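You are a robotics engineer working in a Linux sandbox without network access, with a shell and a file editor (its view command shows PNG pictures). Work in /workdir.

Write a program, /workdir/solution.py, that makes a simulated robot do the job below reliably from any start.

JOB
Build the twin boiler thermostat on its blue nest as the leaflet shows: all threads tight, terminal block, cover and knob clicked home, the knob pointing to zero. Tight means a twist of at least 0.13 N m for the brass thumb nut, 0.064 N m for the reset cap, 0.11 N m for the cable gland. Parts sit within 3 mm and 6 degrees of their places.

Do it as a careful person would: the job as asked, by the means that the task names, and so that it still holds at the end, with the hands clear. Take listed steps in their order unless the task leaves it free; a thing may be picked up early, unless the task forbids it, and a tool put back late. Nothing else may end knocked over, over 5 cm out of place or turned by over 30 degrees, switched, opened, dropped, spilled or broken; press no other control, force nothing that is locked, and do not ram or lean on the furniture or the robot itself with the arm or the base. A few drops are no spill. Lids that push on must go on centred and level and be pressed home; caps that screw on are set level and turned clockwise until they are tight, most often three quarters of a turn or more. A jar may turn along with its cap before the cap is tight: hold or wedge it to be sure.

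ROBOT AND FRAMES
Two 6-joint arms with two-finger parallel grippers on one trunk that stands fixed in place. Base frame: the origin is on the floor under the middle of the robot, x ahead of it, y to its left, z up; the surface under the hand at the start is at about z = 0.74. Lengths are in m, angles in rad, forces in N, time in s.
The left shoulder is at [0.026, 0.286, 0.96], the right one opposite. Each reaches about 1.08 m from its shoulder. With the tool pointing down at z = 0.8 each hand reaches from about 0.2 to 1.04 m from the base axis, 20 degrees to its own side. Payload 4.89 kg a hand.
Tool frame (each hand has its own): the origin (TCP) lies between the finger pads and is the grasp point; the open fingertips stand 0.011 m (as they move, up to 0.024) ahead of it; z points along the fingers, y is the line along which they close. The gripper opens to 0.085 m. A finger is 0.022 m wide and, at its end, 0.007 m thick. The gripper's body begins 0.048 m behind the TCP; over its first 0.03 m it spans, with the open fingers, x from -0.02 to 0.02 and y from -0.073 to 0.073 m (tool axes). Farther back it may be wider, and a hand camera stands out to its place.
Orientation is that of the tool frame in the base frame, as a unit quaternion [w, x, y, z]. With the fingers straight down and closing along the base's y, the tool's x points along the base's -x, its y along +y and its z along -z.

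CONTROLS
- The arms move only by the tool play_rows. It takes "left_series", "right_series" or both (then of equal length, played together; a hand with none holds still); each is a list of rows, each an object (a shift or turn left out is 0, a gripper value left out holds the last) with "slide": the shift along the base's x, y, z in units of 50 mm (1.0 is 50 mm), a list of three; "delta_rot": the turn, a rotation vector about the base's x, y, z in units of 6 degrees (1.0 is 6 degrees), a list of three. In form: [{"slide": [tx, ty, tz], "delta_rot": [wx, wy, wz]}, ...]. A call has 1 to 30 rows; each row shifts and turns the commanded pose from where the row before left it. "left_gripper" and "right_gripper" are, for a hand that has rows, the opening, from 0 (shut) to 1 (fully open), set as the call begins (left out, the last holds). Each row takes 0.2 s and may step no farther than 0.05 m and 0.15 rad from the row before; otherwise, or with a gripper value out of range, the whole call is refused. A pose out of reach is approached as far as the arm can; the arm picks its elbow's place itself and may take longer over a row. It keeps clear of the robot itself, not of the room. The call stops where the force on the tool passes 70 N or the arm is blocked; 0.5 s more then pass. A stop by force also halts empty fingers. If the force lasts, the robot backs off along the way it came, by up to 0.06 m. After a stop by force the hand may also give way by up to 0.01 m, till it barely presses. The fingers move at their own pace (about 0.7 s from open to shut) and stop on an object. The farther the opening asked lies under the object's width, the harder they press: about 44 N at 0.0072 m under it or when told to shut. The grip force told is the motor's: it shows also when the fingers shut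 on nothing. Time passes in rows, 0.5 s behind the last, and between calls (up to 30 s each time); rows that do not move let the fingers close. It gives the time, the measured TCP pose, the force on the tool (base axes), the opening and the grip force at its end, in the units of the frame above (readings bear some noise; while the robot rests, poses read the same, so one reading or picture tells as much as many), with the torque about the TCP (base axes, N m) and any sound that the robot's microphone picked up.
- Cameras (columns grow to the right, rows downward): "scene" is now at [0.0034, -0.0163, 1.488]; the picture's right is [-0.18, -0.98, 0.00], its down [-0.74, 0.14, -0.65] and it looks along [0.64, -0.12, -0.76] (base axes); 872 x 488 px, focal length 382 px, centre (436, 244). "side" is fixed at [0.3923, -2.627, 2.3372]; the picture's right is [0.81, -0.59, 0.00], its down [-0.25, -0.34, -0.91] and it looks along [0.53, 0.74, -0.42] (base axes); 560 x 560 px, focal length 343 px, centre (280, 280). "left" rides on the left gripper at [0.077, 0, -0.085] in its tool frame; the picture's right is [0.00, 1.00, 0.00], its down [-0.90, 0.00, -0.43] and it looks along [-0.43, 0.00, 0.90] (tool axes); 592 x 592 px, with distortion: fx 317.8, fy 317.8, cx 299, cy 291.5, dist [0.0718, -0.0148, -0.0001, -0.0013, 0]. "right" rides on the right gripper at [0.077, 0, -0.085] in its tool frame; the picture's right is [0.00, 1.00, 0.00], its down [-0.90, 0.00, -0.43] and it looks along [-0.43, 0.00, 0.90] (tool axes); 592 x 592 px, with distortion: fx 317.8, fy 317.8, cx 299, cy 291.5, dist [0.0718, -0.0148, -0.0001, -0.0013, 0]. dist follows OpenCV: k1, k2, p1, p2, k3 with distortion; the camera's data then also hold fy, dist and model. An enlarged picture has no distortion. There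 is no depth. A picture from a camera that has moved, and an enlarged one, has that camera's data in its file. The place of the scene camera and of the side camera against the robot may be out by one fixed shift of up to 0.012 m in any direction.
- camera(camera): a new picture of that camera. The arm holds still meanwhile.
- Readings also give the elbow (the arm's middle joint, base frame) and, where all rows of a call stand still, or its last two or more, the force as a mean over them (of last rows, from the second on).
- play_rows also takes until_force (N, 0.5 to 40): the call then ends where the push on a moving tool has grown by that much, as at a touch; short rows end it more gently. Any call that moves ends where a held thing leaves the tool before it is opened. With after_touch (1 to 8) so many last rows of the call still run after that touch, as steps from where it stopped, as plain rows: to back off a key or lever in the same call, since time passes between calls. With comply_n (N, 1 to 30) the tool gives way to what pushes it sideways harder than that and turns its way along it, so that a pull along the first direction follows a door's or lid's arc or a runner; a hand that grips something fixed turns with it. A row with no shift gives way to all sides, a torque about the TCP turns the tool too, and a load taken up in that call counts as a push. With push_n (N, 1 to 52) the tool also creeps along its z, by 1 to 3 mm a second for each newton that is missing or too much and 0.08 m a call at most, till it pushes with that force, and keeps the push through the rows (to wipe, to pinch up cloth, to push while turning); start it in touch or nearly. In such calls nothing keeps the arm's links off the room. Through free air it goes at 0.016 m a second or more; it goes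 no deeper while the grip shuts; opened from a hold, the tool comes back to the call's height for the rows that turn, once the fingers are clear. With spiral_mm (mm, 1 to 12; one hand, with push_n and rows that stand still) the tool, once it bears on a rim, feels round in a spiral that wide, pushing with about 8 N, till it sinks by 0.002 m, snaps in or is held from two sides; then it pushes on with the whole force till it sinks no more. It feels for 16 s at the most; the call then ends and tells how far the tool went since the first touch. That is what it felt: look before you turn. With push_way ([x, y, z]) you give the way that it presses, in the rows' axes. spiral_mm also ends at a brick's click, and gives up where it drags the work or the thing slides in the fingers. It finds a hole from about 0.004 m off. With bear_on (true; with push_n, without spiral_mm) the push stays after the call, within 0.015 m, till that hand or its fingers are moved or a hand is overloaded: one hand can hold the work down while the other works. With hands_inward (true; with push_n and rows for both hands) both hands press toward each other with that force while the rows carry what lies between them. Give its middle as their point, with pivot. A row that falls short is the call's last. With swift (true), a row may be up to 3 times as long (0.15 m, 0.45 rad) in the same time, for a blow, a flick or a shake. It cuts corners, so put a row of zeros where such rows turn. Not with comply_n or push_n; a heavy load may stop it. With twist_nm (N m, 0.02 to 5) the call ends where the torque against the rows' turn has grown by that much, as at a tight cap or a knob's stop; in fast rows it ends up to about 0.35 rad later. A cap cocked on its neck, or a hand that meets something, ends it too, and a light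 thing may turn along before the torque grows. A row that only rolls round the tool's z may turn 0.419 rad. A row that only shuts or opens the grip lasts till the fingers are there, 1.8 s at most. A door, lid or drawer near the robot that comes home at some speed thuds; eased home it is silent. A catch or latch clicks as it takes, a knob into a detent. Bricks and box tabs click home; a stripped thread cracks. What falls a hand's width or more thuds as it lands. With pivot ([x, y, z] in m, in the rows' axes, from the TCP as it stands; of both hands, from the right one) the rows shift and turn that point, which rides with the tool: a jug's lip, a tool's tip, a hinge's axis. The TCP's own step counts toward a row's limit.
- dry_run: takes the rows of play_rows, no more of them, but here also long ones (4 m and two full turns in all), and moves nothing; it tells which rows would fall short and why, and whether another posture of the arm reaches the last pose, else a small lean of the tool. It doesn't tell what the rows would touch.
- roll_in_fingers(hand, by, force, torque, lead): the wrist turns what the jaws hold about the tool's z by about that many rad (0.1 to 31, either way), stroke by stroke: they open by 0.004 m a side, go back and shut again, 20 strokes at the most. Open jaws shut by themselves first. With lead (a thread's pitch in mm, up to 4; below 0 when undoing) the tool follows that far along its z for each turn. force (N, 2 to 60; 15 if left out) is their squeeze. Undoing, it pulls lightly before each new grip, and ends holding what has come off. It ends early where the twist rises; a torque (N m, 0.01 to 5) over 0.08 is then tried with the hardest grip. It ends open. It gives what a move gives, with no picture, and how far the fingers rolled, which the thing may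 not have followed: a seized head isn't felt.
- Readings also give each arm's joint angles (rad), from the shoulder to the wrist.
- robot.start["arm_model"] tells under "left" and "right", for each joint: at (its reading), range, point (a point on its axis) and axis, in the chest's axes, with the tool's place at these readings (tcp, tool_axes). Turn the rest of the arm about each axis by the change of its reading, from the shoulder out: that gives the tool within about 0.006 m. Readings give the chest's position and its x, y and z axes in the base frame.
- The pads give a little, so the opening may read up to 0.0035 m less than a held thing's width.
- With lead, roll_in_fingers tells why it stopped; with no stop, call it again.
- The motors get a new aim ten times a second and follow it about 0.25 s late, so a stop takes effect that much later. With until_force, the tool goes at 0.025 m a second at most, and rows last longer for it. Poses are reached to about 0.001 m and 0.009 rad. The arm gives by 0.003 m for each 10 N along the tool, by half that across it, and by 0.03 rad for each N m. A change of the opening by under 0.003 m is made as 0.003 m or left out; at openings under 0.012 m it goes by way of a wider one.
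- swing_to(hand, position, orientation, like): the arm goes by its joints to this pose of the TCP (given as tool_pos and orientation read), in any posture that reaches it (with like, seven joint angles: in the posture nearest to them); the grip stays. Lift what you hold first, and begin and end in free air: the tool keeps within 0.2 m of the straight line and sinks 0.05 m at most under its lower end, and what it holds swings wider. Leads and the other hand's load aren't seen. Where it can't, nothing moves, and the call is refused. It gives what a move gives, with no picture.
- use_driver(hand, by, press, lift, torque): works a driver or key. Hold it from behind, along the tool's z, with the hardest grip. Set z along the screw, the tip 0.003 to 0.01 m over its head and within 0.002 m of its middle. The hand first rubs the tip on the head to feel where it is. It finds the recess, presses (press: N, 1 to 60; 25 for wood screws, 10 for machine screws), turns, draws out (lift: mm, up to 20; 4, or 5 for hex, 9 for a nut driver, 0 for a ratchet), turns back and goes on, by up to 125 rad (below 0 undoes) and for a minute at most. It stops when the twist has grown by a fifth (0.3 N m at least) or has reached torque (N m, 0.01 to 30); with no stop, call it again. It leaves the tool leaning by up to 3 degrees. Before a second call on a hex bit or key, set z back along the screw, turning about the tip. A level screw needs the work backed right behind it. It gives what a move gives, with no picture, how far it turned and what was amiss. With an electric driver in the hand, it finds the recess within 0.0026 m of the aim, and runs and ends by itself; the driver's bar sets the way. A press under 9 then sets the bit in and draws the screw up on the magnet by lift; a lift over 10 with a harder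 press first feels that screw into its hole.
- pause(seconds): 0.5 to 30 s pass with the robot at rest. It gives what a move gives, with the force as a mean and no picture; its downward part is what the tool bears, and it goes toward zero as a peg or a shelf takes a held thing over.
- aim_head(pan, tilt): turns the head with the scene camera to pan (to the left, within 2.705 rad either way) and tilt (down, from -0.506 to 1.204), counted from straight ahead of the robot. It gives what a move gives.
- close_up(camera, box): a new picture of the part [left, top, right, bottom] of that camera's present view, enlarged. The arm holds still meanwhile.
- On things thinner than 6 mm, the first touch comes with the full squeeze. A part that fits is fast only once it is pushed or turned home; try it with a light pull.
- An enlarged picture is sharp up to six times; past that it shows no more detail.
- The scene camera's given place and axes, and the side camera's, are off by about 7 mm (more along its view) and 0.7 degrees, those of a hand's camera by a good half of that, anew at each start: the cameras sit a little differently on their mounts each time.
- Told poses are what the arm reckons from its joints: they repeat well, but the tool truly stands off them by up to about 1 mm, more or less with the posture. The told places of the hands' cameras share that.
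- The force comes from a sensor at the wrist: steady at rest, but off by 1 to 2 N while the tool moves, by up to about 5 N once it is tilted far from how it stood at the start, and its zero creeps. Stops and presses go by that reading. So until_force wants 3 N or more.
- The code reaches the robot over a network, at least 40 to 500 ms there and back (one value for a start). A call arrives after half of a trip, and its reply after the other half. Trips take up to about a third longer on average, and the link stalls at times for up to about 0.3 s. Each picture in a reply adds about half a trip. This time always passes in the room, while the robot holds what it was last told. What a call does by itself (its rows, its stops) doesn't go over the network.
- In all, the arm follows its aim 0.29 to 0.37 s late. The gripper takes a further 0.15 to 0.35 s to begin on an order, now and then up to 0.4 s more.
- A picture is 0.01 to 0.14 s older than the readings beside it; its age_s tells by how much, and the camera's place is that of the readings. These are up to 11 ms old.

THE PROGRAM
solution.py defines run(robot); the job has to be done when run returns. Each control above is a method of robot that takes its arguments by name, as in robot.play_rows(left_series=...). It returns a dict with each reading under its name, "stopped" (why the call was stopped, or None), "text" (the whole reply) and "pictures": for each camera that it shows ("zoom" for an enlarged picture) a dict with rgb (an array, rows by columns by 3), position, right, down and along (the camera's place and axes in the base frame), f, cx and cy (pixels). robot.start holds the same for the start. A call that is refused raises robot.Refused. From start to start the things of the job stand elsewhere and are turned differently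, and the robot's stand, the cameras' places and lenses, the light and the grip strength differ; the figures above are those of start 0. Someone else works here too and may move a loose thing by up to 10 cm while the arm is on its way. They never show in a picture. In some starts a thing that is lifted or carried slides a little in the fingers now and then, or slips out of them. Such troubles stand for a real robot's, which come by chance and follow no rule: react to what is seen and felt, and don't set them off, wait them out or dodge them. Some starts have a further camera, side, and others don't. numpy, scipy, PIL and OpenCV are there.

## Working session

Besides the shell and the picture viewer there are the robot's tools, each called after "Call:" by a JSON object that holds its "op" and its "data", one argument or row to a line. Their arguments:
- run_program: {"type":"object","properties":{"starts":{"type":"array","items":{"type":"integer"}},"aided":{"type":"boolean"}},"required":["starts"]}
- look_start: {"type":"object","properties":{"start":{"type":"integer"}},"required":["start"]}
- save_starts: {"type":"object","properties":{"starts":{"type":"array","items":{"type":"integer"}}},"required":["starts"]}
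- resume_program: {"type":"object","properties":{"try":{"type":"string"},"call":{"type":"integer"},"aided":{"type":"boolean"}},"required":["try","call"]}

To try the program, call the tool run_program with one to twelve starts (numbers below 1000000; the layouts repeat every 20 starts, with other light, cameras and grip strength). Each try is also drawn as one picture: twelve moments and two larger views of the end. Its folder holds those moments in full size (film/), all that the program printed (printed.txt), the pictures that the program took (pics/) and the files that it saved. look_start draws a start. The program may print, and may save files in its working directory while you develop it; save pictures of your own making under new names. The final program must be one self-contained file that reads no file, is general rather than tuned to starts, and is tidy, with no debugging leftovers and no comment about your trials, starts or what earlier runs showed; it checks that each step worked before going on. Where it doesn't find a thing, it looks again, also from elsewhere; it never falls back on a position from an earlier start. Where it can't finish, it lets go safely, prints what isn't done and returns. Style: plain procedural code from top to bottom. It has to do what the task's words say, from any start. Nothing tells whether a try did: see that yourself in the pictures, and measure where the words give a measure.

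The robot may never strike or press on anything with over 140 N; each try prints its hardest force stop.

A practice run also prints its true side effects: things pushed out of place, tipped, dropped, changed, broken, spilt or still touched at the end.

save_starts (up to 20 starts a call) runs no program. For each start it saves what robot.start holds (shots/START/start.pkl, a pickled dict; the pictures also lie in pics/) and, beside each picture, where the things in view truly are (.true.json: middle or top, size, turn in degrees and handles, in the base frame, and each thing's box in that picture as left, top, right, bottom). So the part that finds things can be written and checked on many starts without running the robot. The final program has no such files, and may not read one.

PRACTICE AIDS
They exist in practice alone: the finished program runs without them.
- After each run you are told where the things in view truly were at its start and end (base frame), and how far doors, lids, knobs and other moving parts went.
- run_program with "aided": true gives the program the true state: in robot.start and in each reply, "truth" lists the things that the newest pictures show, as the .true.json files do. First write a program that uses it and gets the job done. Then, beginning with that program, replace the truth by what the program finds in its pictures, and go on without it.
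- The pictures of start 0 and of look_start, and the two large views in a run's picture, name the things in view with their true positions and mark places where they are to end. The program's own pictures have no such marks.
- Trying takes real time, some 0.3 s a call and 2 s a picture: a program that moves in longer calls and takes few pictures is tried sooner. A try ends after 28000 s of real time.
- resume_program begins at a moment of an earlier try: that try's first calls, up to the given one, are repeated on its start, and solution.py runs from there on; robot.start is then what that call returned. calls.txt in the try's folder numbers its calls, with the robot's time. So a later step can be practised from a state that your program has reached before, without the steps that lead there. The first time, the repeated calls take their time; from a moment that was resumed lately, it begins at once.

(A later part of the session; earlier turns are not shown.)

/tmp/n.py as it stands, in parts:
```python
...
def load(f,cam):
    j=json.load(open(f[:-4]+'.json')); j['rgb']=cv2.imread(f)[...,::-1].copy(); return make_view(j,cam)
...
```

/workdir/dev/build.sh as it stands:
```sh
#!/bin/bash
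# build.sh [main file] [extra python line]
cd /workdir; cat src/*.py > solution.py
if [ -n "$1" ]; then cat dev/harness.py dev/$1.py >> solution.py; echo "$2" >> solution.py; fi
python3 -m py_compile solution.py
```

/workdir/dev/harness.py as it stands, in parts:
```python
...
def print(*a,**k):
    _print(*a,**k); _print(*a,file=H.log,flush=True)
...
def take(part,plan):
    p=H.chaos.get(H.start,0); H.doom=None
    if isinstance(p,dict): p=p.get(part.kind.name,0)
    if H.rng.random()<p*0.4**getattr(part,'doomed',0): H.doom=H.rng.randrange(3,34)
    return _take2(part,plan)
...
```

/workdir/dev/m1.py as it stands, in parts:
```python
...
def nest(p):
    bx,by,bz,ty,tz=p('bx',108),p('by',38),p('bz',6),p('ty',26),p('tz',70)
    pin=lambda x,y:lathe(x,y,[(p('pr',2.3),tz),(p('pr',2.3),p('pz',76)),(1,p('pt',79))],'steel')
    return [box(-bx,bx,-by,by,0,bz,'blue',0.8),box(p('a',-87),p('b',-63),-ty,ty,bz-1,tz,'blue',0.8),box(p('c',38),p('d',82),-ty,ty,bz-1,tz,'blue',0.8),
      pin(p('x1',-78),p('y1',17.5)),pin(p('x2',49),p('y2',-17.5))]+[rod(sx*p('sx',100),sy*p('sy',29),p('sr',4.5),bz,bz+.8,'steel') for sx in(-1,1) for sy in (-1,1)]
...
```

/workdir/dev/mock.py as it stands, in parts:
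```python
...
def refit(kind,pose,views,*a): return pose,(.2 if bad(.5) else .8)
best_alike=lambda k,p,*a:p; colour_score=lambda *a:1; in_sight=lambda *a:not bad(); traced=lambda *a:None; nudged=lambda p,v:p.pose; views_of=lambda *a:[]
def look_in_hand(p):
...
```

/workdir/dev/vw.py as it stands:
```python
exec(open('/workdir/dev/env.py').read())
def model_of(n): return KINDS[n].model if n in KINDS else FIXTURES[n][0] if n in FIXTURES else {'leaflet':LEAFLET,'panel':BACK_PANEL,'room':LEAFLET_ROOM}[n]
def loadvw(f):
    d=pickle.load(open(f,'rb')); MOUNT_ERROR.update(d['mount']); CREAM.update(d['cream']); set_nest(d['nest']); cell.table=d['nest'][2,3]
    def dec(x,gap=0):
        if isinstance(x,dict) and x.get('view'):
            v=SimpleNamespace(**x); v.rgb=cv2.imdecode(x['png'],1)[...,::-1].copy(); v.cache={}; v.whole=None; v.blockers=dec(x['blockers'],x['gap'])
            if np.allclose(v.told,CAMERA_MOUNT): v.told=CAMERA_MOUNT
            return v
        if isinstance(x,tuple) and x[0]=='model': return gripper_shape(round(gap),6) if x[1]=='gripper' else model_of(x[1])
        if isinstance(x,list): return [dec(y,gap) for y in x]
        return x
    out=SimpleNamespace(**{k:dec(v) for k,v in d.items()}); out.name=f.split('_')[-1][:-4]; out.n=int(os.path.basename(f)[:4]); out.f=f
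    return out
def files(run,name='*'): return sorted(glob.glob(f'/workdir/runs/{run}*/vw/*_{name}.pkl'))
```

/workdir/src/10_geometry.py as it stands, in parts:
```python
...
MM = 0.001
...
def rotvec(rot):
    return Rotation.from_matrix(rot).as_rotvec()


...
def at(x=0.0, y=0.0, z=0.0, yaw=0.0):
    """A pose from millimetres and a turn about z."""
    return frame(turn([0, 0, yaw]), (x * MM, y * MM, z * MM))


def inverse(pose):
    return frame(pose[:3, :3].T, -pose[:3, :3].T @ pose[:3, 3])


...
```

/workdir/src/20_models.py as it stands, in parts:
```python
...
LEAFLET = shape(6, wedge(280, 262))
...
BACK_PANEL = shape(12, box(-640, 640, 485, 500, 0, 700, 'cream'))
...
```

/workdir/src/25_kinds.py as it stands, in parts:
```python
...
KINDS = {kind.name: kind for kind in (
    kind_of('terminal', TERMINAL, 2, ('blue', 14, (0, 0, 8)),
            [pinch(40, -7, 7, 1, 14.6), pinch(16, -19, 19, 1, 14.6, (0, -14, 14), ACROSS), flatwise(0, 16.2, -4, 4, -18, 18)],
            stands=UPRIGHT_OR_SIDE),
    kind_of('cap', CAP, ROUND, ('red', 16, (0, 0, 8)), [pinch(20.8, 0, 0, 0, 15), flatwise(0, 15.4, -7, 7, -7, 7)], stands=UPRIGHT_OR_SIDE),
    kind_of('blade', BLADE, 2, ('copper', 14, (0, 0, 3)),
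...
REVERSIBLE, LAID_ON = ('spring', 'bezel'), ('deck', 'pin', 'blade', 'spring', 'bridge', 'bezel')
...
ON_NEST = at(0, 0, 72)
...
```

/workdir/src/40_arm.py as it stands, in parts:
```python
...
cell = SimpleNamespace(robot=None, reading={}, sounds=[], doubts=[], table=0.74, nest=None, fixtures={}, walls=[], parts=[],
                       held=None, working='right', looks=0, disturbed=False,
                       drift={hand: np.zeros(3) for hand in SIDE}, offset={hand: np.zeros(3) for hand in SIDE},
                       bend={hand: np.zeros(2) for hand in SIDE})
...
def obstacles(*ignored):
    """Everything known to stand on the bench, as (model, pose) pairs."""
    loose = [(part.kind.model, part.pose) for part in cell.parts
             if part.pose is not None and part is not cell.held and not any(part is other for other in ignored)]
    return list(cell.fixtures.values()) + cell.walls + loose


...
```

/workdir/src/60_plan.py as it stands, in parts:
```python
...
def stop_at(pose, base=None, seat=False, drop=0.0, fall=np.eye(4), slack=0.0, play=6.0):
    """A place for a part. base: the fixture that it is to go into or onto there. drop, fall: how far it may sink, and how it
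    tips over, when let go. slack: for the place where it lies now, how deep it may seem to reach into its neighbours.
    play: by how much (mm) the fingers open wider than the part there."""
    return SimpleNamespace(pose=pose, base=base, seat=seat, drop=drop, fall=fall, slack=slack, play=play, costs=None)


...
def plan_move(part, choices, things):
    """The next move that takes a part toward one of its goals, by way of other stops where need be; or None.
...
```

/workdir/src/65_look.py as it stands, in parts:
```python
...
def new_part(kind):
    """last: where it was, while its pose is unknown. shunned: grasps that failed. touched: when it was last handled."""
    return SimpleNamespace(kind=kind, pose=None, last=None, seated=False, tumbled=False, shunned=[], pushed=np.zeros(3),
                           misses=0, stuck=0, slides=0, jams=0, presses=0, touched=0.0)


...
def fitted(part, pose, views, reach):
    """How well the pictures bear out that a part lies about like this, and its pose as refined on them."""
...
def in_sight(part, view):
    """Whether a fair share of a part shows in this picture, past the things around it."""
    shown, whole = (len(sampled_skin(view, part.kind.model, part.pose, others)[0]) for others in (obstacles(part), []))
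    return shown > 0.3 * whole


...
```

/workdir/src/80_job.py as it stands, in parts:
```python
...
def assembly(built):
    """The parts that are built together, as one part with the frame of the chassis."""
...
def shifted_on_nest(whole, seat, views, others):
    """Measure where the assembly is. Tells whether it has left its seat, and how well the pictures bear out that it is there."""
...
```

```bash
cd /workdir && cat src/40_arm.py
```

```text
# ---------------------------------------------------------------- the arms

SIDE, OTHER = {'left': 1, 'right': -1}, {'left': 'right', 'right': 'left'}
UPPER_ARM, FOREARM, WRIST_OFFSET, WRIST_DROP, TOOL_LENGTH = 0.425, 0.392, 0.134, 0.1, 0.242
ARM_RADIUS, FULL_GAP = 0.06, 85.0
DOWN = np.diag([-1.0, 1.0, -1.0])
CAMERA_MOUNT = frame(turn([0, -np.radians(25.5), 0]) @ turn([0, 0, np.pi / 2]), (0.077, 0, -0.085))
MOUNT_ERROR = {'scene': np.eye(4), 'left': np.eye(4), 'right': np.eye(4)}

cell = SimpleNamespace(robot=None, reading={}, sounds=[], doubts=[], table=0.74, nest=None, fixtures={}, walls=[], parts=[],
                       held=None, working='right', looks=0, disturbed=False,
                       drift={hand: np.zeros(3) for hand in SIDE}, offset={hand: np.zeros(3) for hand in SIDE},
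                       bend={hand: np.zeros(2) for hand in SIDE})


def arm_base(hand):
    return np.array([0.06, 0.42 * SIDE[hand], 0.96])


def dot(a, b):
    return np.sum(a * b, axis=-1)


def posture(hand, tools):
    """For a stack of tool poses: joint angles, whether the arm gets there, and balls that cover its forearm and wrist."""
    side, x, z = SIDE[hand], tools[:, :3, 0], tools[:, :3, 2]
    wrist = tools[:, :3, 3] - TOOL_LENGTH * z - arm_base(hand)
    reach = np.hypot(wrist[:, 0], wrist[:, 1])
    pan = np.arctan2(wrist[:, 1], wrist[:, 0]) + side * np.arcsin(np.minimum(WRIST_OFFSET / reach, 1))
    out = np.column_stack([np.cos(pan), np.sin(pan), 0 * pan])
    across = np.cross(UP, out)
    drop = unit(np.cross(z, across))
    knuckle = wrist - WRIST_DROP * drop
    bend = (dot(knuckle, out) ** 2 + knuckle[:, 2] ** 2 - UPPER_ARM ** 2 - FOREARM ** 2) / (2 * UPPER_ARM * FOREARM)
    elbow = np.arccos(np.clip(bend, -1, 1))
    lift = np.arctan2(dot(knuckle, out), knuckle[:, 2]) - np.arctan2(FOREARM * np.sin(elbow), UPPER_ARM + FOREARM * np.cos(elbow))
    pitch, lean = np.arctan2(-drop[:, 2], dot(drop, out)), np.arcsin(np.clip(dot(z, across), -1, 1))
    roll = np.arctan2(dot(np.cross(-drop, x), z), -dot(drop, x))
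    forearm = out * np.sin(lift + elbow)[:, None] + UP * np.cos(lift + elbow)[:, None]
    balls = [wrist + k * z for k in (-0.01, 0.04, 0.08)] + [knuckle + k * side * across for k in (0, 0.06, 0.135)] \
        + [knuckle + 0.127 * side * across - k * forearm for k in (0.08, 0.16, 0.24)] + [(wrist + knuckle) / 2]
    balls = np.stack(balls, axis=1) + arm_base(hand)
    able = (bend < 0.975) & (elbow < 2.76) & (reach > 0.25) & (np.abs(roll) < 2.9) & (np.abs(pitch) < 1.35) \
        & (-1.15 < side * lean) & (side * lean < 0.95)
    for place, room in ((arm_base(OTHER[hand]), 0.32), (np.zeros(3), 0.19)):
        able &= np.linalg.norm((balls - place)[..., :2], axis=2).min(axis=1) > room
    return np.column_stack([pan, lift, elbow, pitch, lean, roll]), able, balls


def tool_axes(joints):
    """The tool's orientations for a stack of joint angles."""
    angles = np.column_stack([joints[:, 0], joints[:, 3], joints[:, 4], -joints[:, 5]])
    return (Rotation.from_euler('ZYX', angles[:, :3]) * Rotation.from_euler('z', angles[:, 3:])).as_matrix() @ DOWN


def bent(hand, pose, errors):
    """Where the tool truly is at this told pose, if the two joints that lean and pitch it are off by these angles."""
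    across, wrist = turn(UP * posture(hand, pose[None])[0][0, 0])[:, 1], apply(pose, -TOOL_LENGTH * UP)
    swing = turn(errors[0] * unit(np.cross(pose[:3, 2], across)) + errors[1] * across)
    return frame(swing @ pose[:3, :3], wrist + swing @ (pose[:3, 3] - wrist))


def fingertip(gap):
    """How far the fingertips stand ahead of the tool's origin at this opening (mm)."""
    return np.sqrt(57.15 ** 2 - (gap / 2 - 6) ** 2) - 32.95


def gripper_boxes(gap, closed=None):
    """Boxes (x0, x1, y0, y1, z0, z1 in mm) over one half of the gripper, as it closes from gap to closed."""
    closed = gap if closed is None else closed
    inner, outer, tip = closed / 2, gap / 2, max(fingertip(gap), fingertip(closed))
    return np.array([[-11, 11, inner, outer + 7.5, tip - 40, tip],
                     [-8, 8, inner + 7, outer + 14, tip - 40, tip - 5.5],
                     [-15, 15, max(inner - 2, 0), outer + 23, tip - 54, tip - 36],
                     [-19.5, 19.5, max(inner - 12, 0), min(outer + 38, 74), -60, tip - 44],
                     [-15, 15, 20, min(outer + 54, 75), -60, tip - 56],
                     [-20, 20, 0, 75, -102, -48],
                     [-38, 38, 0, 38, -150, -98],
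                     [-58, -35, 0, 22, -120, -82],
                     [30, 66, 0, 12, -140, -100],
                     [64, 99, 0, 17, -122, -84]])


@lru_cache(maxsize=None)
def gripper_shape(gap, count=None):
    return shape(16, *[box(x0, x1, *sorted((s * y0, s * y1)), z0, z1, 'dark')
                       for x0, x1, y0, y1, z0, z1 in gripper_boxes(gap)[:count] for s in (-1, 1)])


def order(name, **arguments):
    """One call to the robot; its readings and sounds are kept."""
    reply = getattr(cell.robot, name)(**arguments)
    cell.reading.update(reply)
    cell.sounds.append(str(reply.get('heard', '')))
    return reply


def tool(hand):
    """The tool's pose, brought in line with the place last told for its camera."""
    w, x, y, z = cell.reading[hand + '_orientation']
    told = frame(Rotation.from_quat([x, y, z, w]).as_matrix(), cell.reading[hand + '_tool_pos'])
    return shifted(bent(hand, told, cell.bend[hand]), cell.drift[hand])


def finger_gap(hand):
    return cell.reading[hand + '_finger_gap'] / MM


def play(hand, poses, gap=None, **options):
    """Take the tool through these poses, one to a row. Tells whether it got to the last."""
    poses = [tool(hand)] + list(poses)
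    rows = [{'slide': ((b[:3, 3] - a[:3, 3]) / 0.05).tolist(),
             'delta_rot': (np.degrees(rotvec(b[:3, :3] @ a[:3, :3].T)) / 6).tolist()} for a, b in zip(poses, poses[1:])]
    if gap is not None:
        options[hand + '_gripper'] = float(np.clip(gap / FULL_GAP, 0, 1))
    for first in range(0, len(rows), 30):
        stopped = order('play_rows', **{hand + '_series': rows[first:first + 30]}, **options)['stopped']
        error = inverse(poses[min(first + 30, len(rows))]) @ tool(hand)
        if stopped or np.linalg.norm(error[:3, 3]) > 5 * MM or np.linalg.norm(rotvec(error[:3, :3])) > 0.06:
            return False
    return True


def line(start, goal, step=0.045):
    shift, swing = goal[:3, 3] - start[:3, 3], rotvec(goal[:3, :3] @ start[:3, :3].T)
    count = int(max(np.linalg.norm(shift) / step, np.linalg.norm(swing) / 0.14)) + 1
    return [frame(turn(swing * k) @ start[:3, :3], start[:3, 3] + shift * k) for k in np.arange(1, count + 1) / count]


def move(hand, goal, step=0.045, gap=None, **options):
    return play(hand, line(tool(hand), goal, step), gap, **options)


def set_gap(hand, gap):
    return play(hand, [tool(hand)], gap)


# ---------------------------------------------------------------- travelling over the bench

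GRID, GRID_CORNER, GRID_SIZE = 0.005, np.array([-0.2, -1.4]), np.array([400, 560])
LOWEST_FLIGHT, FLIGHT_MARGIN = 0.075, 0.02


def obstacles(*ignored):
    """Everything known to stand on the bench, as (model, pose) pairs."""
    loose = [(part.kind.model, part.pose) for part in cell.parts
             if part.pose is not None and part is not cell.held and not any(part is other for other in ignored)]
    return list(cell.fixtures.values()) + cell.walls + loose


@lru_cache(maxsize=None)
def room_shape(reach, height):
    return shape(12, box(-reach, reach, -reach, reach, 0, height, 'bench'))


def flight_maps():
    """Height maps of what the hand has to stay above: the obstacles, and wherever a large part that is lost may have got to."""
    things = obstacles()
    for part in cell.parts:
        model = part.kind.model
        if part.pose is None and part.last is not None and model.radius > 0.05:
            height = min(apply(part.last, model.corners)[:, 2].max() - cell.table, 2 * model.radius)
            things.append((room_shape(100 + round(model.radius / MM), round(height / MM)),
                           frame(pos=(*apply(part.last, model.middle)[:2], cell.table))))
    return skylines(things, FLIGHT_MARGIN)


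def grid_index(points):
    index = np.clip(((points[..., :2] - GRID_CORNER) / GRID).astype(int), 0, GRID_SIZE - 1)
    return index[..., 0], index[..., 1]


def widened(heights, width):
    size = 2 * round(width / GRID) + 1
    return cv2.dilate(heights, cv2.getStructuringElement(cv2.MORPH_ELLIPSE, (size, size)))


def skylines(things, margin):
    """Height maps of these things: one widened by the margin for the hand, one rounded off as well for the arm's balls."""
    heights, radius = np.full(GRID_SIZE, cell.table, np.float32), margin + ARM_RADIUS
    for model, pose in things:
        points = apply(pose, model.cloud)
        np.maximum.at(heights, grid_index(points), points[:, 2])
    rounded = [widened(heights, wide * radius) - low * radius for wide, low in ((0.6, 0), (0.8, 0.2), (0.92, 0.4), (1, 0.6))]
    return widened(heights, margin), np.max(rounded, axis=0)


def hand_points(hand, gap):
    """Points over the gripper and what it holds, in the tool's frame."""
    points = gripper_shape(round(gap)).cloud
    if cell.held is not None and cell.held.hand == hand:
        cloud = cell.held.kind.model.cloud
        points = np.concatenate([points, apply(cell.held.in_hand, cloud[::len(cloud) // 300 + 1])])
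    return points


def lift_needed(hand, poses, points, maps):
    """How far each pose has to rise to clear the height maps."""
    balls = posture(hand, poses)[2]
    world = points @ poses[:, :3, :3].transpose(0, 2, 1) + poses[:, None, :3, 3]
    for_hand = np.maximum(maps[0][grid_index(world)] + FLIGHT_MARGIN, cell.table + LOWEST_FLIGHT) - world[..., 2]
    for_arm = maps[1][grid_index(balls)] + FLIGHT_MARGIN + ARM_RADIUS - balls[..., 2]
    return np.maximum(np.maximum(for_hand.max(axis=1), for_arm.max(axis=1)), 0)


def clear_pose(hand, pose, way, gap, least=0.03, maps=None):
    """The nearest pose along way at which the hand is above everything, or None if the arm doesn't get there."""
    poses = np.array([shifted(pose, way * k) for k in np.arange(least, 0.3, 0.005)])
    good = np.flatnonzero((lift_needed(hand, poses, hand_points(hand, gap), maps or flight_maps()) == 0) & posture(hand, poses)[1])
    return poses[good[0]] if len(good) else None


def sweep(hand, start, goal):
    """Poses close together along a straight line, with the wrist's joints turning evenly."""
    first, last = posture(hand, np.array([start, goal]))[0]
    count = int(max(np.linalg.norm(goal[:3, 3] - start[:3, 3]) / 0.012, np.abs(last - first)[[0, 3, 4, 5]].sum() / 0.04)) + 2
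    share = np.linspace(0, 1, count)[:, None]
    poses = np.tile(np.eye(4), (count, 1, 1))
    poses[:, :3, :3] = tool_axes(first + share * (last - first))
    poses[:, :3, 3] = start[:3, 3] + share * (goal[:3, 3] - start[:3, 3])
    return poses


def arch(heights):
    """The lowest profile over these heights that has no dip."""
    return np.minimum(np.maximum.accumulate(heights), np.maximum.accumulate(heights[::-1])[::-1])


def in_rows(poses, step):
    """Thin dense poses out to rows that gather speed and slow down again."""
    turns = np.einsum('nij,nij->n', poses[1:, :3, :3], poses[:-1, :3, :3])
    effort = np.maximum(np.linalg.norm(np.diff(poses[:, :3, 3], axis=0), axis=1) / step,
                        np.arccos(np.clip((turns - 1) / 2, -1, 1)) / 0.14)
    done = np.concatenate([[0], np.cumsum(effort + 1e-9)])
    steps = np.ones(int(done[-1]) + 2)
    steps[[0, -1]] = 0.5
    rows = []
    for place in np.interp(np.cumsum(steps) / steps.sum() * done[-1], done, np.arange(len(poses))):
        index = min(int(place), len(poses) - 2)
        a, b, share = poses[index], poses[index + 1], place - index
        rows.append(frame(turn(share * rotvec(b[:3, :3] @ a[:3, :3].T)) @ a[:3, :3], a[:3, 3] + share * (b[:3, 3] - a[:3, 3])))
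    return rows


def route(hand, start, goal, gap):
    """Rows up from start, over everything on the bench, and down to goal; None if there is no way."""
    maps, points = flight_maps(), hand_points(hand, gap)
    middle = (start[:3, 3] + goal[:3, 3]) / 2
    nearer = middle - 0.15 * unit((middle - arm_base(hand)) * [1, 1, 0])
    detours = ([], [frame(start[:3, :3], goal[:3, 3])], [frame(goal[:3, :3], start[:3, 3])],
               [frame(start[:3, :3], nearer), frame(goal[:3, :3], nearer)])
    ways = []
    for detour in detours:
        stops = [start, *detour, goal]
        poses = np.concatenate([sweep(hand, a, b) for a, b in zip(stops, stops[1:])])
        poses[:, 2, 3] = arch(poses[:, 2, 3] + lift_needed(hand, poses, points, maps))
        joints, able, _ = posture(hand, poses)
        if (able | (joints[:, 2] > 0.03) & (joints[:, 2] < 2.8) & (np.abs(joints[:, 5]) < 3)).all():
            rows = in_rows(np.concatenate([[start], poses, [goal]]), 0.046)
            stretched = joints[:, 2].min() < 0.15
            ways.append((len(rows) + 60 * poses[:, 2, 3].max() + 100 * stretched, rows))
            if not stretched and poses[:, 2, 3].max() < max(start[2, 3], goal[2, 3], cell.table + 0.15) + 0.03:
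                break
    return min(ways, key=lambda way: way[0])[1] if ways else None


def park_pose(hand):
    return frame(DOWN, (0.42, 0.62 * SIDE[hand], 1.1))


def travel(hand, goal, gap=None):
    """Bring a hand to goal through free air, with the other hand out of its way. Tells whether it got there."""
    if cell.working not in (None, hand):
        idle, cell.working = cell.working, None
        if not travel(idle, park_pose(idle)) and not travel(idle, park_pose(idle)):
            return False
    cell.working = hand
    for _ in range(3):
        rows = route(hand, tool(hand), goal, max(finger_gap(hand), gap or 0))
        if rows is None or play(hand, rows, gap):
            return rows is not None
        if cell.reading['stopped'] or 'would meet' not in cell.reading['text']:
            break
        away = unit((tool(hand)[:3, 3] - arm_base(OTHER[hand])) * [1, 1, 0])
        move(hand, shifted(tool(hand), 0.06 * away + 0.04 * UP), 0.01, until_force=6)
    return False


# ---------------------------------------------------------------- taking pictures


def hand_picture(hand, column, row, half):
    """An enlarged picture of the hand camera's view around this pixel."""
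    half = np.clip(half, 49.5, 296)
    column, row = np.clip([column, row], half, 592 - half)
    reply = order('close_up', camera=hand, box=[float(v) for v in (column - half, row - half, column + half, row + half)])
    view = make_view(reply['pictures']['zoom'], hand)
    view.tool = shifted(bent(hand, view.told @ inverse(CAMERA_MOUNT), cell.bend[hand]), cell.offset[hand])
    view.told = view.tool @ CAMERA_MOUNT
    cell.drift[hand] = cell.drift[hand] + view.tool[:3, 3] - tool(hand)[:3, 3]
    view.blockers = [(gripper_shape(round(finger_gap(hand)), 6), view.tool)]
    if cell.held is not None and cell.held.hand == hand:
        view.blockers.append((cell.held.kind.model, view.tool @ cell.held.in_hand))
    return view


def picture_of(hand, points, margin):
    """An enlarged picture that holds these points and a margin around them."""
    local = apply(inverse(tool(hand) @ CAMERA_MOUNT @ MOUNT_ERROR[hand]), points)
    depth = np.maximum(local[:, 2:], 0.02)
    slopes = np.clip(local[:, :2] / depth, -1, 1)
    uv = (299, 291.5) + 317.8 * slopes * (1 + 0.065 * np.sum(slopes ** 2, axis=1, keepdims=True))
    low, high = (uv - 317.8 * margin / depth).min(axis=0), (uv + 317.8 * margin / depth).max(axis=0)
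    return hand_picture(hand, *(low + high) / 2, (high - low).max() / 2)


def viewpoint(hand, target, distance, heading, slant):
    """The tool pose whose camera sees target from that distance, looking along heading, slant away from straight down."""
    sight = turn([0, 0, heading]) @ [np.sin(slant), 0, -np.cos(slant)]
    right = turn([0, 0, heading]) @ [0, -1, 0]
    axes = np.column_stack([right, np.cross(sight, right), sight]) @ turn([-0.26, 0, 0])
    return frame(axes, target - distance * sight) @ inverse(CAMERA_MOUNT)


def good_viewpoint(hand, target, distance, heading, slant):
    """The first of some viewpoints near the one asked for that the arm gets to without touching anything."""
    changes = [(1, 0, 0, 0), (1, 0, -0.17, 0), (1.15, 0, -0.17, 0), (1, 0.45, -0.1, 0), (1, -0.45, -0.1, 0), (0.88, 0, -0.17, 0),
               (1, 0, -0.17, 0.08), (1, 0.45, -0.1, 0.08), (1, -0.45, -0.1, 0.08), (1.3, 0, -0.3, 0)]
    home = unit((arm_base(hand) - target) * [1, 1, 0])
    poses = np.array([viewpoint(hand, target + nearer * home, distance * scale, heading + swing, slant + tip)
                      for scale, swing, tip, nearer in changes])
    clear = lift_needed(hand, poses, hand_points(hand, FULL_GAP), flight_maps()) == 0
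    good = np.flatnonzero(posture(hand, poses)[1] & clear)
    return poses[good[0]] if len(good) else None
```

```bash
cd /workdir && cat > dev/chk.py <<'EOF'
"""assembly check on stock/check dumps: chk.py [plan] files..."""
exec(open('/workdir/dev/vw.py').read())
args=sys.argv[1:]; planit=args[0]=='plan'
for f in args[planit:]:
    raw=pickle.load(open(f,'rb'))
    if len(raw['views'])>5 or 'low' in raw and np.abs((raw['low']+raw['high'])/2).max()>.12: continue
    d=loadvw(f); cell.walls=[(LEAFLET,raw['leaflet']),(BACK_PANEL,cell.nest)]
    cell.parts=[SimpleNamespace(**{**vars(new_part(None)),**p,'kind':KINDS[p['kind']]}) for p in raw['parts']]
    built=[p for p in cell.parts if p.seated]; seat=cell.nest@ON_NEST
    if not built: continue
    t=time.time(); whole,others=assembly(built),obstacles(*built); t1=time.time()
    moved,inp=shifted_on_nest(whole,seat,d.views,others); t2=time.time()
    q=inverse(seat)@whole.pose; sc=[]
    for part in built:
        near=[v for v in d.views if in_sight(part,v)]
        if part.kind.name in LAID_ON and len(near)>1: sc.append(f"{part.kind.name}:{fitted(part,part.pose,near,1.4*MM)[0]:.2f}")
    print(f.split('/')[-3],os.path.basename(f)[:4],len(built),'MOVED' if moved else 'ok',f'{inp:.2f}',(q[:3,3]*1000).round(1),np.degrees(rotvec(q[:3,:3])).round(1),' '.join(sc),f'{t1-t:.0f}s {t2-t1:.0f}s',flush=True)
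    if planit:
        if not moved: whole.pose=seat@at(5,5,0,.1)
        cell.parts=[whole,*[p for p in cell.parts if not p.seated]]
        m=plan_move(whole,[[stop_at(seat,'nest',True)]],obstacles(whole))
        print('   plan',m and (m.hand,m.width,m.target.seat,(inverse(whole.pose)@m.take)[:3,3]*1000,m.take[:3,2].round(2)),f'{time.time()-t2:.0f}s')
EOF
export OMP_NUM_THREADS=1 OPENBLAS_NUM_THREADS=1; ls runs/024_start86/vw/*stock* | head -20; python dev/chk.py plan $(ls runs/024_start86/vw/*stock*) 2>&1 | head -40
```

```text
runs/024_start86/vw/0051_0061_stock.pkl
runs/024_start86/vw/0219_0207_stock.pkl
runs/024_start86/vw/0239_0215_stock.pkl
runs/024_start86/vw/0447_0382_stock.pkl
runs/024_start86/vw/0554_0484_stock.pkl
runs/024_start86/vw/0591_0511_stock.pkl
runs/024_start86/vw/0656_0569_stock.pkl
runs/024_start86/vw/0879_0796_stock.pkl
024_start86 0447 12 ok 0.55 [-0.   0.2  0.5] [-0.2  0.   0.2] blade:0.56 blade:0.58 spring:0.57 spring:0.52 deck:0.70 deck:0.70 0s 2s
   plan ('right', np.int64(58), True, array([ 0.   ,  0.   , 11.368]), array([ 0.,  0., -1.])) 1s
024_start86 0554 12 MOVED 0.13 [ 2.3 11.  -0.1] [ 0.6 -0.1  8.4] blade:0.20 blade:0.17 spring:0.17 spring:0.00 deck:0.16 deck:0.17 0s 2s
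   plan ('right', np.int64(58), True, array([ 0.   ,  0.   , 11.368]), array([ 0.01, -0.  , -1.  ])) 1s
024_start86 0656 12 MOVED 0.13 [ 1.9 10.9  0.1] [ 0.4 -0.1  8.4] blade:0.23 blade:0.18 spring:0.00 spring:0.00 deck:0.15 deck:0.14 0s 2s
   plan ('right', np.int64(58), True, array([ 0.   , -0.   , 11.368]), array([ 0.01, -0.  , -1.  ])) 1s
```

```bash
cd /workdir && export OMP_NUM_THREADS=1 OPENBLAS_NUM_THREADS=1; (python dev/chk.py $(ls runs/01[56]_*/vw/*stock*) > /tmp/chk1.txt 2>&1 &) ; python dev/chk.py plan $(ls runs/02[34]_*/vw/*stock*) > /tmp/chk2.txt 2>&1; sleep 20; cat /tmp/chk1.txt /tmp/chk2.txt | cut -c1-220 | head -120
```

```text
015_start48 0542 12 ok 0.55 [-0.2  0.2  0.5] [-0.2 -0.1 -0.1] blade:0.65 blade:0.63 spring:0.59 spring:0.60 deck:0.60 deck:0.61 0s 2s
015_start48 0548 12 ok 0.49 [-0.   0.4  0.1] [-0.  -0.1 -0. ] blade:0.51 blade:0.52 spring:0.52 spring:0.59 deck:0.53 deck:0.55 0s 2s
015_start48 0603 12 ok 0.50 [-0.4  0.1  0.4] [1.1 0.  0.1] blade:0.64 blade:0.67 spring:0.57 spring:0.59 deck:0.52 deck:0.50 0s 1s
015_start48 0610 12 ok 0.49 [-0.5  0.1  0.3] [1.  0.  0.1] blade:0.54 blade:0.54 spring:0.53 spring:0.57 deck:0.42 deck:0.47 0s 1s
015_start48 0684 12 ok 0.46 [-0.5  0.2  0.6] [1.  0.1 0.1] blade:0.51 blade:0.54 spring:0.58 spring:0.55 deck:0.50 deck:0.51 0s 1s
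015_start49 0993 18 ok 0.59 [ 0.2 -0.  -0.2] [ 0.1 -0.1 -0.3]  0s 3s
015_start54 0385 9 ok 0.52 [-0.3  0.2  0.8] [ 0.2  0.3 -0. ] blade:0.66 blade:0.51 deck:0.63 deck:0.62 0s 1s
015_start54 0412 10 ok 0.59 [-0.3  0.5  0.5] [ 0.2  0.4 -0.1] blade:0.66 deck:0.69 0s 1s
015_start54 0644 10 ok 0.00 [ 30. -30.   0.] [  0.    0.  -22.3]  0s 0s
016_start60 0281 6 ok 0.59 [-0.2  0.4  0.4] [-0.2 -0.  -0. ] pin:0.82 deck:0.74 deck:0.74 0s 1s
016_start60 0499 8 ok 0.53 [ 0.4 -0.3  0.3] [-0.2  0.1 -0.1] blade:0.59 pin:0.83 deck:0.70 deck:0.68 0s 1s
016_start60 0608 12 ok 0.58 [ 0.3  0.5 -0.4] [-0.8  0.4  0.6] deck:0.79 0s 1s
016_start60 0631 12 ok 0.61 [ 0.5  0.2 -0.1] [-0.1  0.2  0.3] deck:0.82 0s 1s
016_start60 0977 18 ok 0.55 [-0.2 -0.2 -0.6] [ 0.  -0.  -0.4]  0s 3s
016_start60 0996 18 ok 0.61 [ 0.5  0.2 -0.4] [ 0.1 -0.  -0.1]  0s 3s
016_start61 0286 7 ok 0.57 [-0.6  0.5 -0.2] [-0. -0. -0.] pin:0.78 pin:0.77 deck:0.72 deck:0.70 0s 1s
016_start62 0318 6 ok 0.54 [0.1 0.7 0.2] [-0.1  0.1  0.3] pin:0.76 deck:0.69 deck:0.67 0s 1s
016_start62 0513 11 ok 0.61 [-0.2  0.4  0.4] [-0.1  0.5 -0. ] deck:0.78 deck:0.70 0s 1s
016_start63 0338 4 ok 0.61 [-0.3  0.6  0.2] [-0.1  0.2 -0.1] deck:0.73 0s 1s
016_start63 0554 13 ok 0.47 [-0.2 -0.1  1.1] [-0.6 -0.3 -0.3] blade:0.73 bridge:0.49 deck:0.70 deck:0.68 0s 2s
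023_start75 0705 18 ok 0.51 [-0.3 -0.4 -0.4] [-0.2 -0.   0.1]  0s 3s
   plan ('left', np.int64(58), True, array([ 0.   ,  0.   , 74.368]), array([ 0.,  0., -1.])) 1s
023_start77 0163 1 ok 0.54 [ 0.1  0.  -0.3] [0.3 0.  0.1]  0s 1s
   plan ('right', np.int64(58), True, array([ 0.   ,  0.   , 11.368]), array([ 0.,  0., -1.])) 0s
023_start77 0533 10 ok 0.54 [-0.1 -0.2  0.1] [-0.1 -0.1 -0.1] blade:0.56 deck:0.66 deck:0.66 0s 1s
   plan ('right', np.int64(58), True, array([ 0.   ,  0.   , 11.368]), array([ 0.,  0., -1.])) 0s
023_start77 0545 10 ok 0.51 [-0.1  0.1  0.4] [-0.2 -0.  -0.2] blade:0.59 blade:0.55 spring:0.52 deck:0.64 deck:0.66 0s 2s
   plan ('right', np.int64(58), True, array([ 0.   ,  0.   , 11.368]), array([ 0.,  0., -1.])) 1s
023_start78 0217 3 ok 0.53 [ 0.2  0.5 -0.4] [ 0.2  0.  -0. ]  0s 1s
   plan ('right', np.int64(58), True, array([ 0.   ,  0.   , 11.368]), array([ 0.,  0., -1.])) 0s
024_start81 0179 3 ok 0.44 [ 0.3  0.3 -0.3] [ 0.1 -0.1  0. ]  0s 1s
   plan ('right', np.int64(58), True, array([ 0.   ,  0.   , 11.368]), array([ 0.,  0., -1.])) 0s
024_start81 0370 3 ok 0.61 [ 0.3  0.2 -0.1] [-0. -0. -0.]  0s 0s
   plan ('right', np.int64(58), True, array([ 0.   ,  0.   , 11.368]), array([ 0.,  0., -1.])) 0s
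024_start82 0430 13 ok 0.53 [-0.1  0.1  0.4] [-0.3  0.   0.2] bridge:0.59 deck:0.75 deck:0.74 0s 2s
   plan None 1s
024_start85 0115 1 ok 0.60 [ 0.1 -0.1 -0.1] [-0. -0. -0.]  0s 1s
   plan ('right', np.int64(58), True, array([ 0.   ,  0.   , 11.368]), array([ 0.,  0., -1.])) 0s
024_start86 0447 12 ok 0.55 [-0.   0.2  0.5] [-0.2  0.   0.2] blade:0.56 blade:0.58 spring:0.57 spring:0.52 deck:0.70 deck:0.70 0s 1s
   plan ('right', np.int64(58), True, array([ 0.   ,  0.   , 11.368]), array([ 0.,  0., -1.])) 1s
024_start86 0554 12 MOVED 0.13 [ 2.3 11.  -0.1] [ 0.6 -0.1  8.4] blade:0.20 blade:0.17 spring:0.17 spring:0.00 deck:0.16 deck:0.17 0s 2s
   plan ('right', np.int64(58), True, array([ 0.   ,  0.   , 11.368]), array([ 0.01, -0.  , -1.  ])) 1s
024_start86 0656 12 MOVED 0.13 [ 1.9 10.9  0.1] [ 0.4 -0.1  8.4] blade:0.23 blade:0.18 spring:0.00 spring:0.00 deck:0.15 deck:0.14 0s 2s
   plan ('right', np.int64(58), True, array([ 0.   , -0.   , 11.368]), array([ 0.01, -0.  , -1.  ])) 1s
```

```bash
cd /workdir && grep -n "CHECKPOINT" runs/024_start86/log.txt | sed -n 18,32p; grep -n "\[4[4-9][0-9] \|\[5[0-9][0-9] " runs/024_start86/printed.txt | cut -c1-170 | head -30; sed -i 's/^best_alike=lambda k,p,\*a:p;/shifted_on_nest=lambda w,s,v,o:(setattr(w,"pose",s@at(2,10,0,.14)) or print("    check") or bad(6),.6); best_alike=lambda k,p,*a:p;/' dev/mock.py; cat dev/mockall.sh; dev/build.sh none 'H.disturbed=True'; python -c "import ast;ast.parse(open('solution.py').read())"
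```

```text
839:CHECKPOINT call 406 t 637.60
887:CHECKPOINT call 428 t 672.20
920:CHECKPOINT call 447 t 708.50
962:CHECKPOINT call 466 t 754.10
1016:CHECKPOINT call 489 t 786.50
1070:CHECKPOINT call 512 t 815.10
1124:CHECKPOINT call 535 t 843.30
1158:CHECKPOINT call 554 t 873.70
1200:CHECKPOINT call 573 t 919.00
1233:CHECKPOINT call 591 t 948.60
1287:CHECKPOINT call 614 t 987.10
1341:CHECKPOINT call 637 t 1016.50
1375:CHECKPOINT call 656 t 1048.10
1417:CHECKPOINT call 675 t 1100.70
1471:CHECKPOINT call 698 t 1132.10
52:    [441 t694 r956] LOOK FOR bridge [ -9. -52. 173.] up[ 0. -0.  1.] tumbled
55:    [447 t708 r977] -> [ 14. -54.  24.] up[-0.04  0.2   0.98]
56:  [447 t708 r989] bridge [ 14. -54.  24.] up[-0.04  0.2   0.98] right w54 z15.0 18>7 way1.0 to [ 130. -130.   18.] up[0. 0. 1.] 12s
58:  [466 t754 r1035] bridge [ 130. -130.   19.] up[-0. -0.  1.] right w31 z2.8 0>0 way1.0 to SEAT 1s
59:    [478 t771 r1053] PUT FAILED bridge held
60:    [478 t771 r1053] SET ASIDE bridge gap30.8
61:  [489 t786 r1070] bridge [ 130. -131.   19.] up[-0. -0.  1.] right w31 z2.8 0>0 way1.0 to SEAT 1s
62:    [501 t800 r1086] PUT FAILED bridge held
63:    [501 t800 r1086] SET ASIDE bridge gap30.8
64:  [512 t815 r1104] bridge [ 129. -130.   19.] up[-0. -0.  1.] right w31 z2.8 0>0 way1.0 to SEAT 1s
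65:    [524 t829 r1121] PUT FAILED bridge held
66:    [524 t829 r1121] SET ASIDE bridge gap30.8
67:  [535 t843 r1137] bridge [ 129. -130.   19.] up[-0. -0.  1.] right w31 z2.8 0>0 way1.0 to SEAT 1s
69:    [545 t857 r1150] PUT FAILED bridge held
70:    [545 t857 r1150] SET ASIDE bridge gap0.0
71:    [548 t861 r1153] LOOK FOR bridge [-12. -50. 175.] up[-0.  0.  1.] tumbled
74:    [554 t874 r1172] -> [-24. -86.  18.] up[-0. -0.  1.]
75:  [554 t874 r1181] bridge [-24. -86.  18.] up[-0. -0.  1.] right w54 z15.0 0>0 way1.0 to [ 130. -130.   18.] up[0. 0. 1.] 10s
76:  [573 t919 r1220] bridge [ 130. -130.   19.] up[-0. -0.  1.] right w31 z2.8 0>0 way1.0 to SEAT 1s
77:    [582 t933 r1232] TAKE FAILED bridge held
78:    [582 t933 r1232] SET ASIDE bridge gap0.0
79:    [585 t938 r1235] LOOK FOR bridge [ 131. -129.   89.] up[-0.01 -0.    1.  ] tumbled
82:    [591 t949 r1252] -> [ 132. -127.   19.] up[-0. -0.  1.]
83:  [591 t949 r1253] bridge [ 132. -127.   19.] up[-0. -0.  1.] right w31 z2.8 0>0 way1.0 to SEAT 1s
#!/bin/bash
# mockall.sh P seed layouts...
cd /workdir; export OMP_NUM_THREADS=1 OPENBLAS_NUM_THREADS=1; P=$1; S=$2; shift; shift
printf '%s\n' "$@" | xargs -P2 -I{} sh -c "timeout 500 python3 dev/mock.py {} $P $S > /tmp/mk{}.txt 2>&1"
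for L in "$@"; do echo "== $L: $(grep -c ' ok' /tmp/mk$L.txt) $(grep -v ' ok' /tmp/mk$L.txt | grep -v -e '^cal' -e bench_pic -e pictures_around| tr -s ' ' | tr '\n' ';' | cut -c1-600) || $(grep 'None ok' /tmp/mk$L.txt | awk '{print $4}' | tr '\n' ' ') $(grep ' ok' /tmp/mk$L.txt | tail -1)"; done
```

```bash
cd /workdir && dev/build.sh none 'H.disturbed=True; H.limit=1050'; (nohup dev/mockall.sh 0.03 1 7 12 > /tmp/mock.out 2>&1 &)
```

```text
(no output)
```

Call:
{"op": "resume_program", "data": {
  "try": "024_start86",
  "call": 466
}}

```text
start 86: the program ran to its end; ended at 1086 s after 169 calls; force stops 0; side effects: none; picture: runs/025_start86/film.png
truly, at the start (base frame, m): thermostat chassis middle [0.746, 0.439, 0.775], turned -137.0 degrees; bulb sensor middle [0.48, 0.313, 0.756], turned -18.0 degrees; ceramic switch deck middle [0.492, 0.504, 0.755], turned 47.0 degrees; push pin middle [0.647, 0.166, 0.75], turned -15.0 degrees; copper contact blade middle [0.612, 0.346, 0.744], turned 178.0 degrees; return spring middle [0.606, -0.092, 0.747], turned -85.0 degrees; bulb sensor middle [0.612, 0.223, 0.751], turned -141.0 degrees; ceramic switch deck middle [0.493, 0.158, 0.755], turned -125.0 degrees; push pin middle [0.614, 0.291, 0.75], turned -153.0 degrees; copper contact blade middle [0.672, 0.271, 0.744], turned 96.0 degrees; return spring middle [0.58, -0.389, 0.747], turned -121.0 degrees; spindle bridge middle [0.494, -0.051, 0.758], turned -51.0 degrees; dial bezel middle [0.513, -0.179, 0.744], turned 173.0 degrees; terminal block middle [0.86, -0.248, 0.748], turned -65.0 degrees; brass thumb nut middle [0.731, -0.23, 0.745], turned -57.0 degrees; brass thumb nut middle [0.689, -0.181, 0.745], turned -39.0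 degrees
truly, at the end (base frame, m): thermostat chassis middle [0.62, 0.05, 0.845], turned -90.0 degrees; bulb sensor middle [0.62, 0.085, 0.791], turned -91.0 degrees; ceramic switch deck middle [0.62, 0.038, 0.847], turned -90.0 degrees; push pin middle [0.619, 0.086, 0.84], turned -13.0 degrees; copper contact blade middle [0.619, 0.086, 0.855], turned 90.0 degrees; bulb sensor middle [0.62, 0.037, 0.791], turned 76.0 degrees; ceramic switch deck middle [0.619, 0.086, 0.847], turned -90.0 degrees; push pin middle [0.619, 0.038, 0.84], turned 119.0 degrees; copper contact blade middle [0.619, 0.038, 0.855], turned -90.0 degrees; spindle bridge middle [0.619, 0.062, 0.885], turned -90.0 degrees; dial bezel middle [0.513, -0.179, 0.744], turned 173.0 degrees; terminal block middle [0.62, -0.021, 0.824], turned 90.0 degrees; brass thumb nut middle [0.62, 0.122, 0.875], turned 62.0 degrees; brass thumb nut middle [0.62, 0.002, 0.875], turned 70.0 degrees; thermostat cover middle [0.738, -0.023, 0.769], turned 81.0 degrees; pointer knob middle [0.587, -0.302, 0.75], turned 52.0 degrees
restore /workdir/keep/ck/86_754.10.pkl 754.2
[466 t754 r737] surveyed True missing [] rss 111 nest [0.62 0.05 0.74] -90.0
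    [472 t770 r755] CHECK moved True in place 0.13 d[10.76 -2.15  0.34] r[ 0.11 -0.46  8.43] 3 views 2s
  [472 t770 r756] assembly [ 2. 11. 76.] up[-0.    0.01  1.  ] right w58 z-8.0 0>0 way1.0 to SEAT 0s
      insert assembly True h[0.72] off[ 0.17 -0.22] calls1
    [499 t817 r860] CHECK moved False in place 0.60 d[-0.02  0.22  0.12] r[-0.08 -0.43  0.04] 3 views 2s
  [499 t817 r863] bridge [ 130. -130.   19.] up[-0. -0.  1.] right w31 z2.8 0>0 way1.0 to SEAT 2s
      insert bridge True h[0.99] off[-0.67  0.21] calls1
  [520 t849 r903] nut [281. 111.   5.] up[ 0.04 -0.04  1.  ] right w20 z3.7 3>0 way1.0 to SEAT 0s
      insert nut True h[5.06] off[ 0.05 -0.18] calls1
      tighten nut 0.190 calls14
      screw nut True turned 6.01
  [580 t970 r1141] nut [231.  70.   5.] up[ 0.03 -0.02  1.  ] right w20 z3.7 2>0 way1.0 to SEAT 0s
      insert nut True h[4.87] off[-0.03 -0.01] calls1
      tighten nut 0.180 calls9
      screw nut True turned 6.01
ABORT time guard
[635 t1085 r1386] end rss 204
```

```bash
cd /workdir && cat /tmp/mock.out; cp -r src keep/src026; dev/build.sh none 'H.chaos={91:.25,92:.25,93:.25,94:.25}; H.limit=3200'; df -h /workdir | tail -1; du -sh runs keep
```

```text
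== 7: 28  move_away sensor ; dump /tmp/noplan7_51.pkl; check; check;[187 t291 r23] deck left -> nest TAKE FAILED; look_for deck ;[669 t1020 r94] bezel right -> nest TAKE FAILED; look_for bezel ;The thermostat is built.;rss 181; || deck cover cover knob  [732 t1109 r105] knob right -> nest ok
== 12: 28 [329 t456 r45] bridge right -> nest TAKE FAILED; check; set_aside bridge ; check; look_for nut ; set_aside cover ; set_aside gland ;The thermostat is built.;rss 179; || sensor cover cover gland  [728 t1094 r98] knob right -> nest ok
/dev/vda        252G   12G   70G  15% /
9.7G	runs
344M	keep
```

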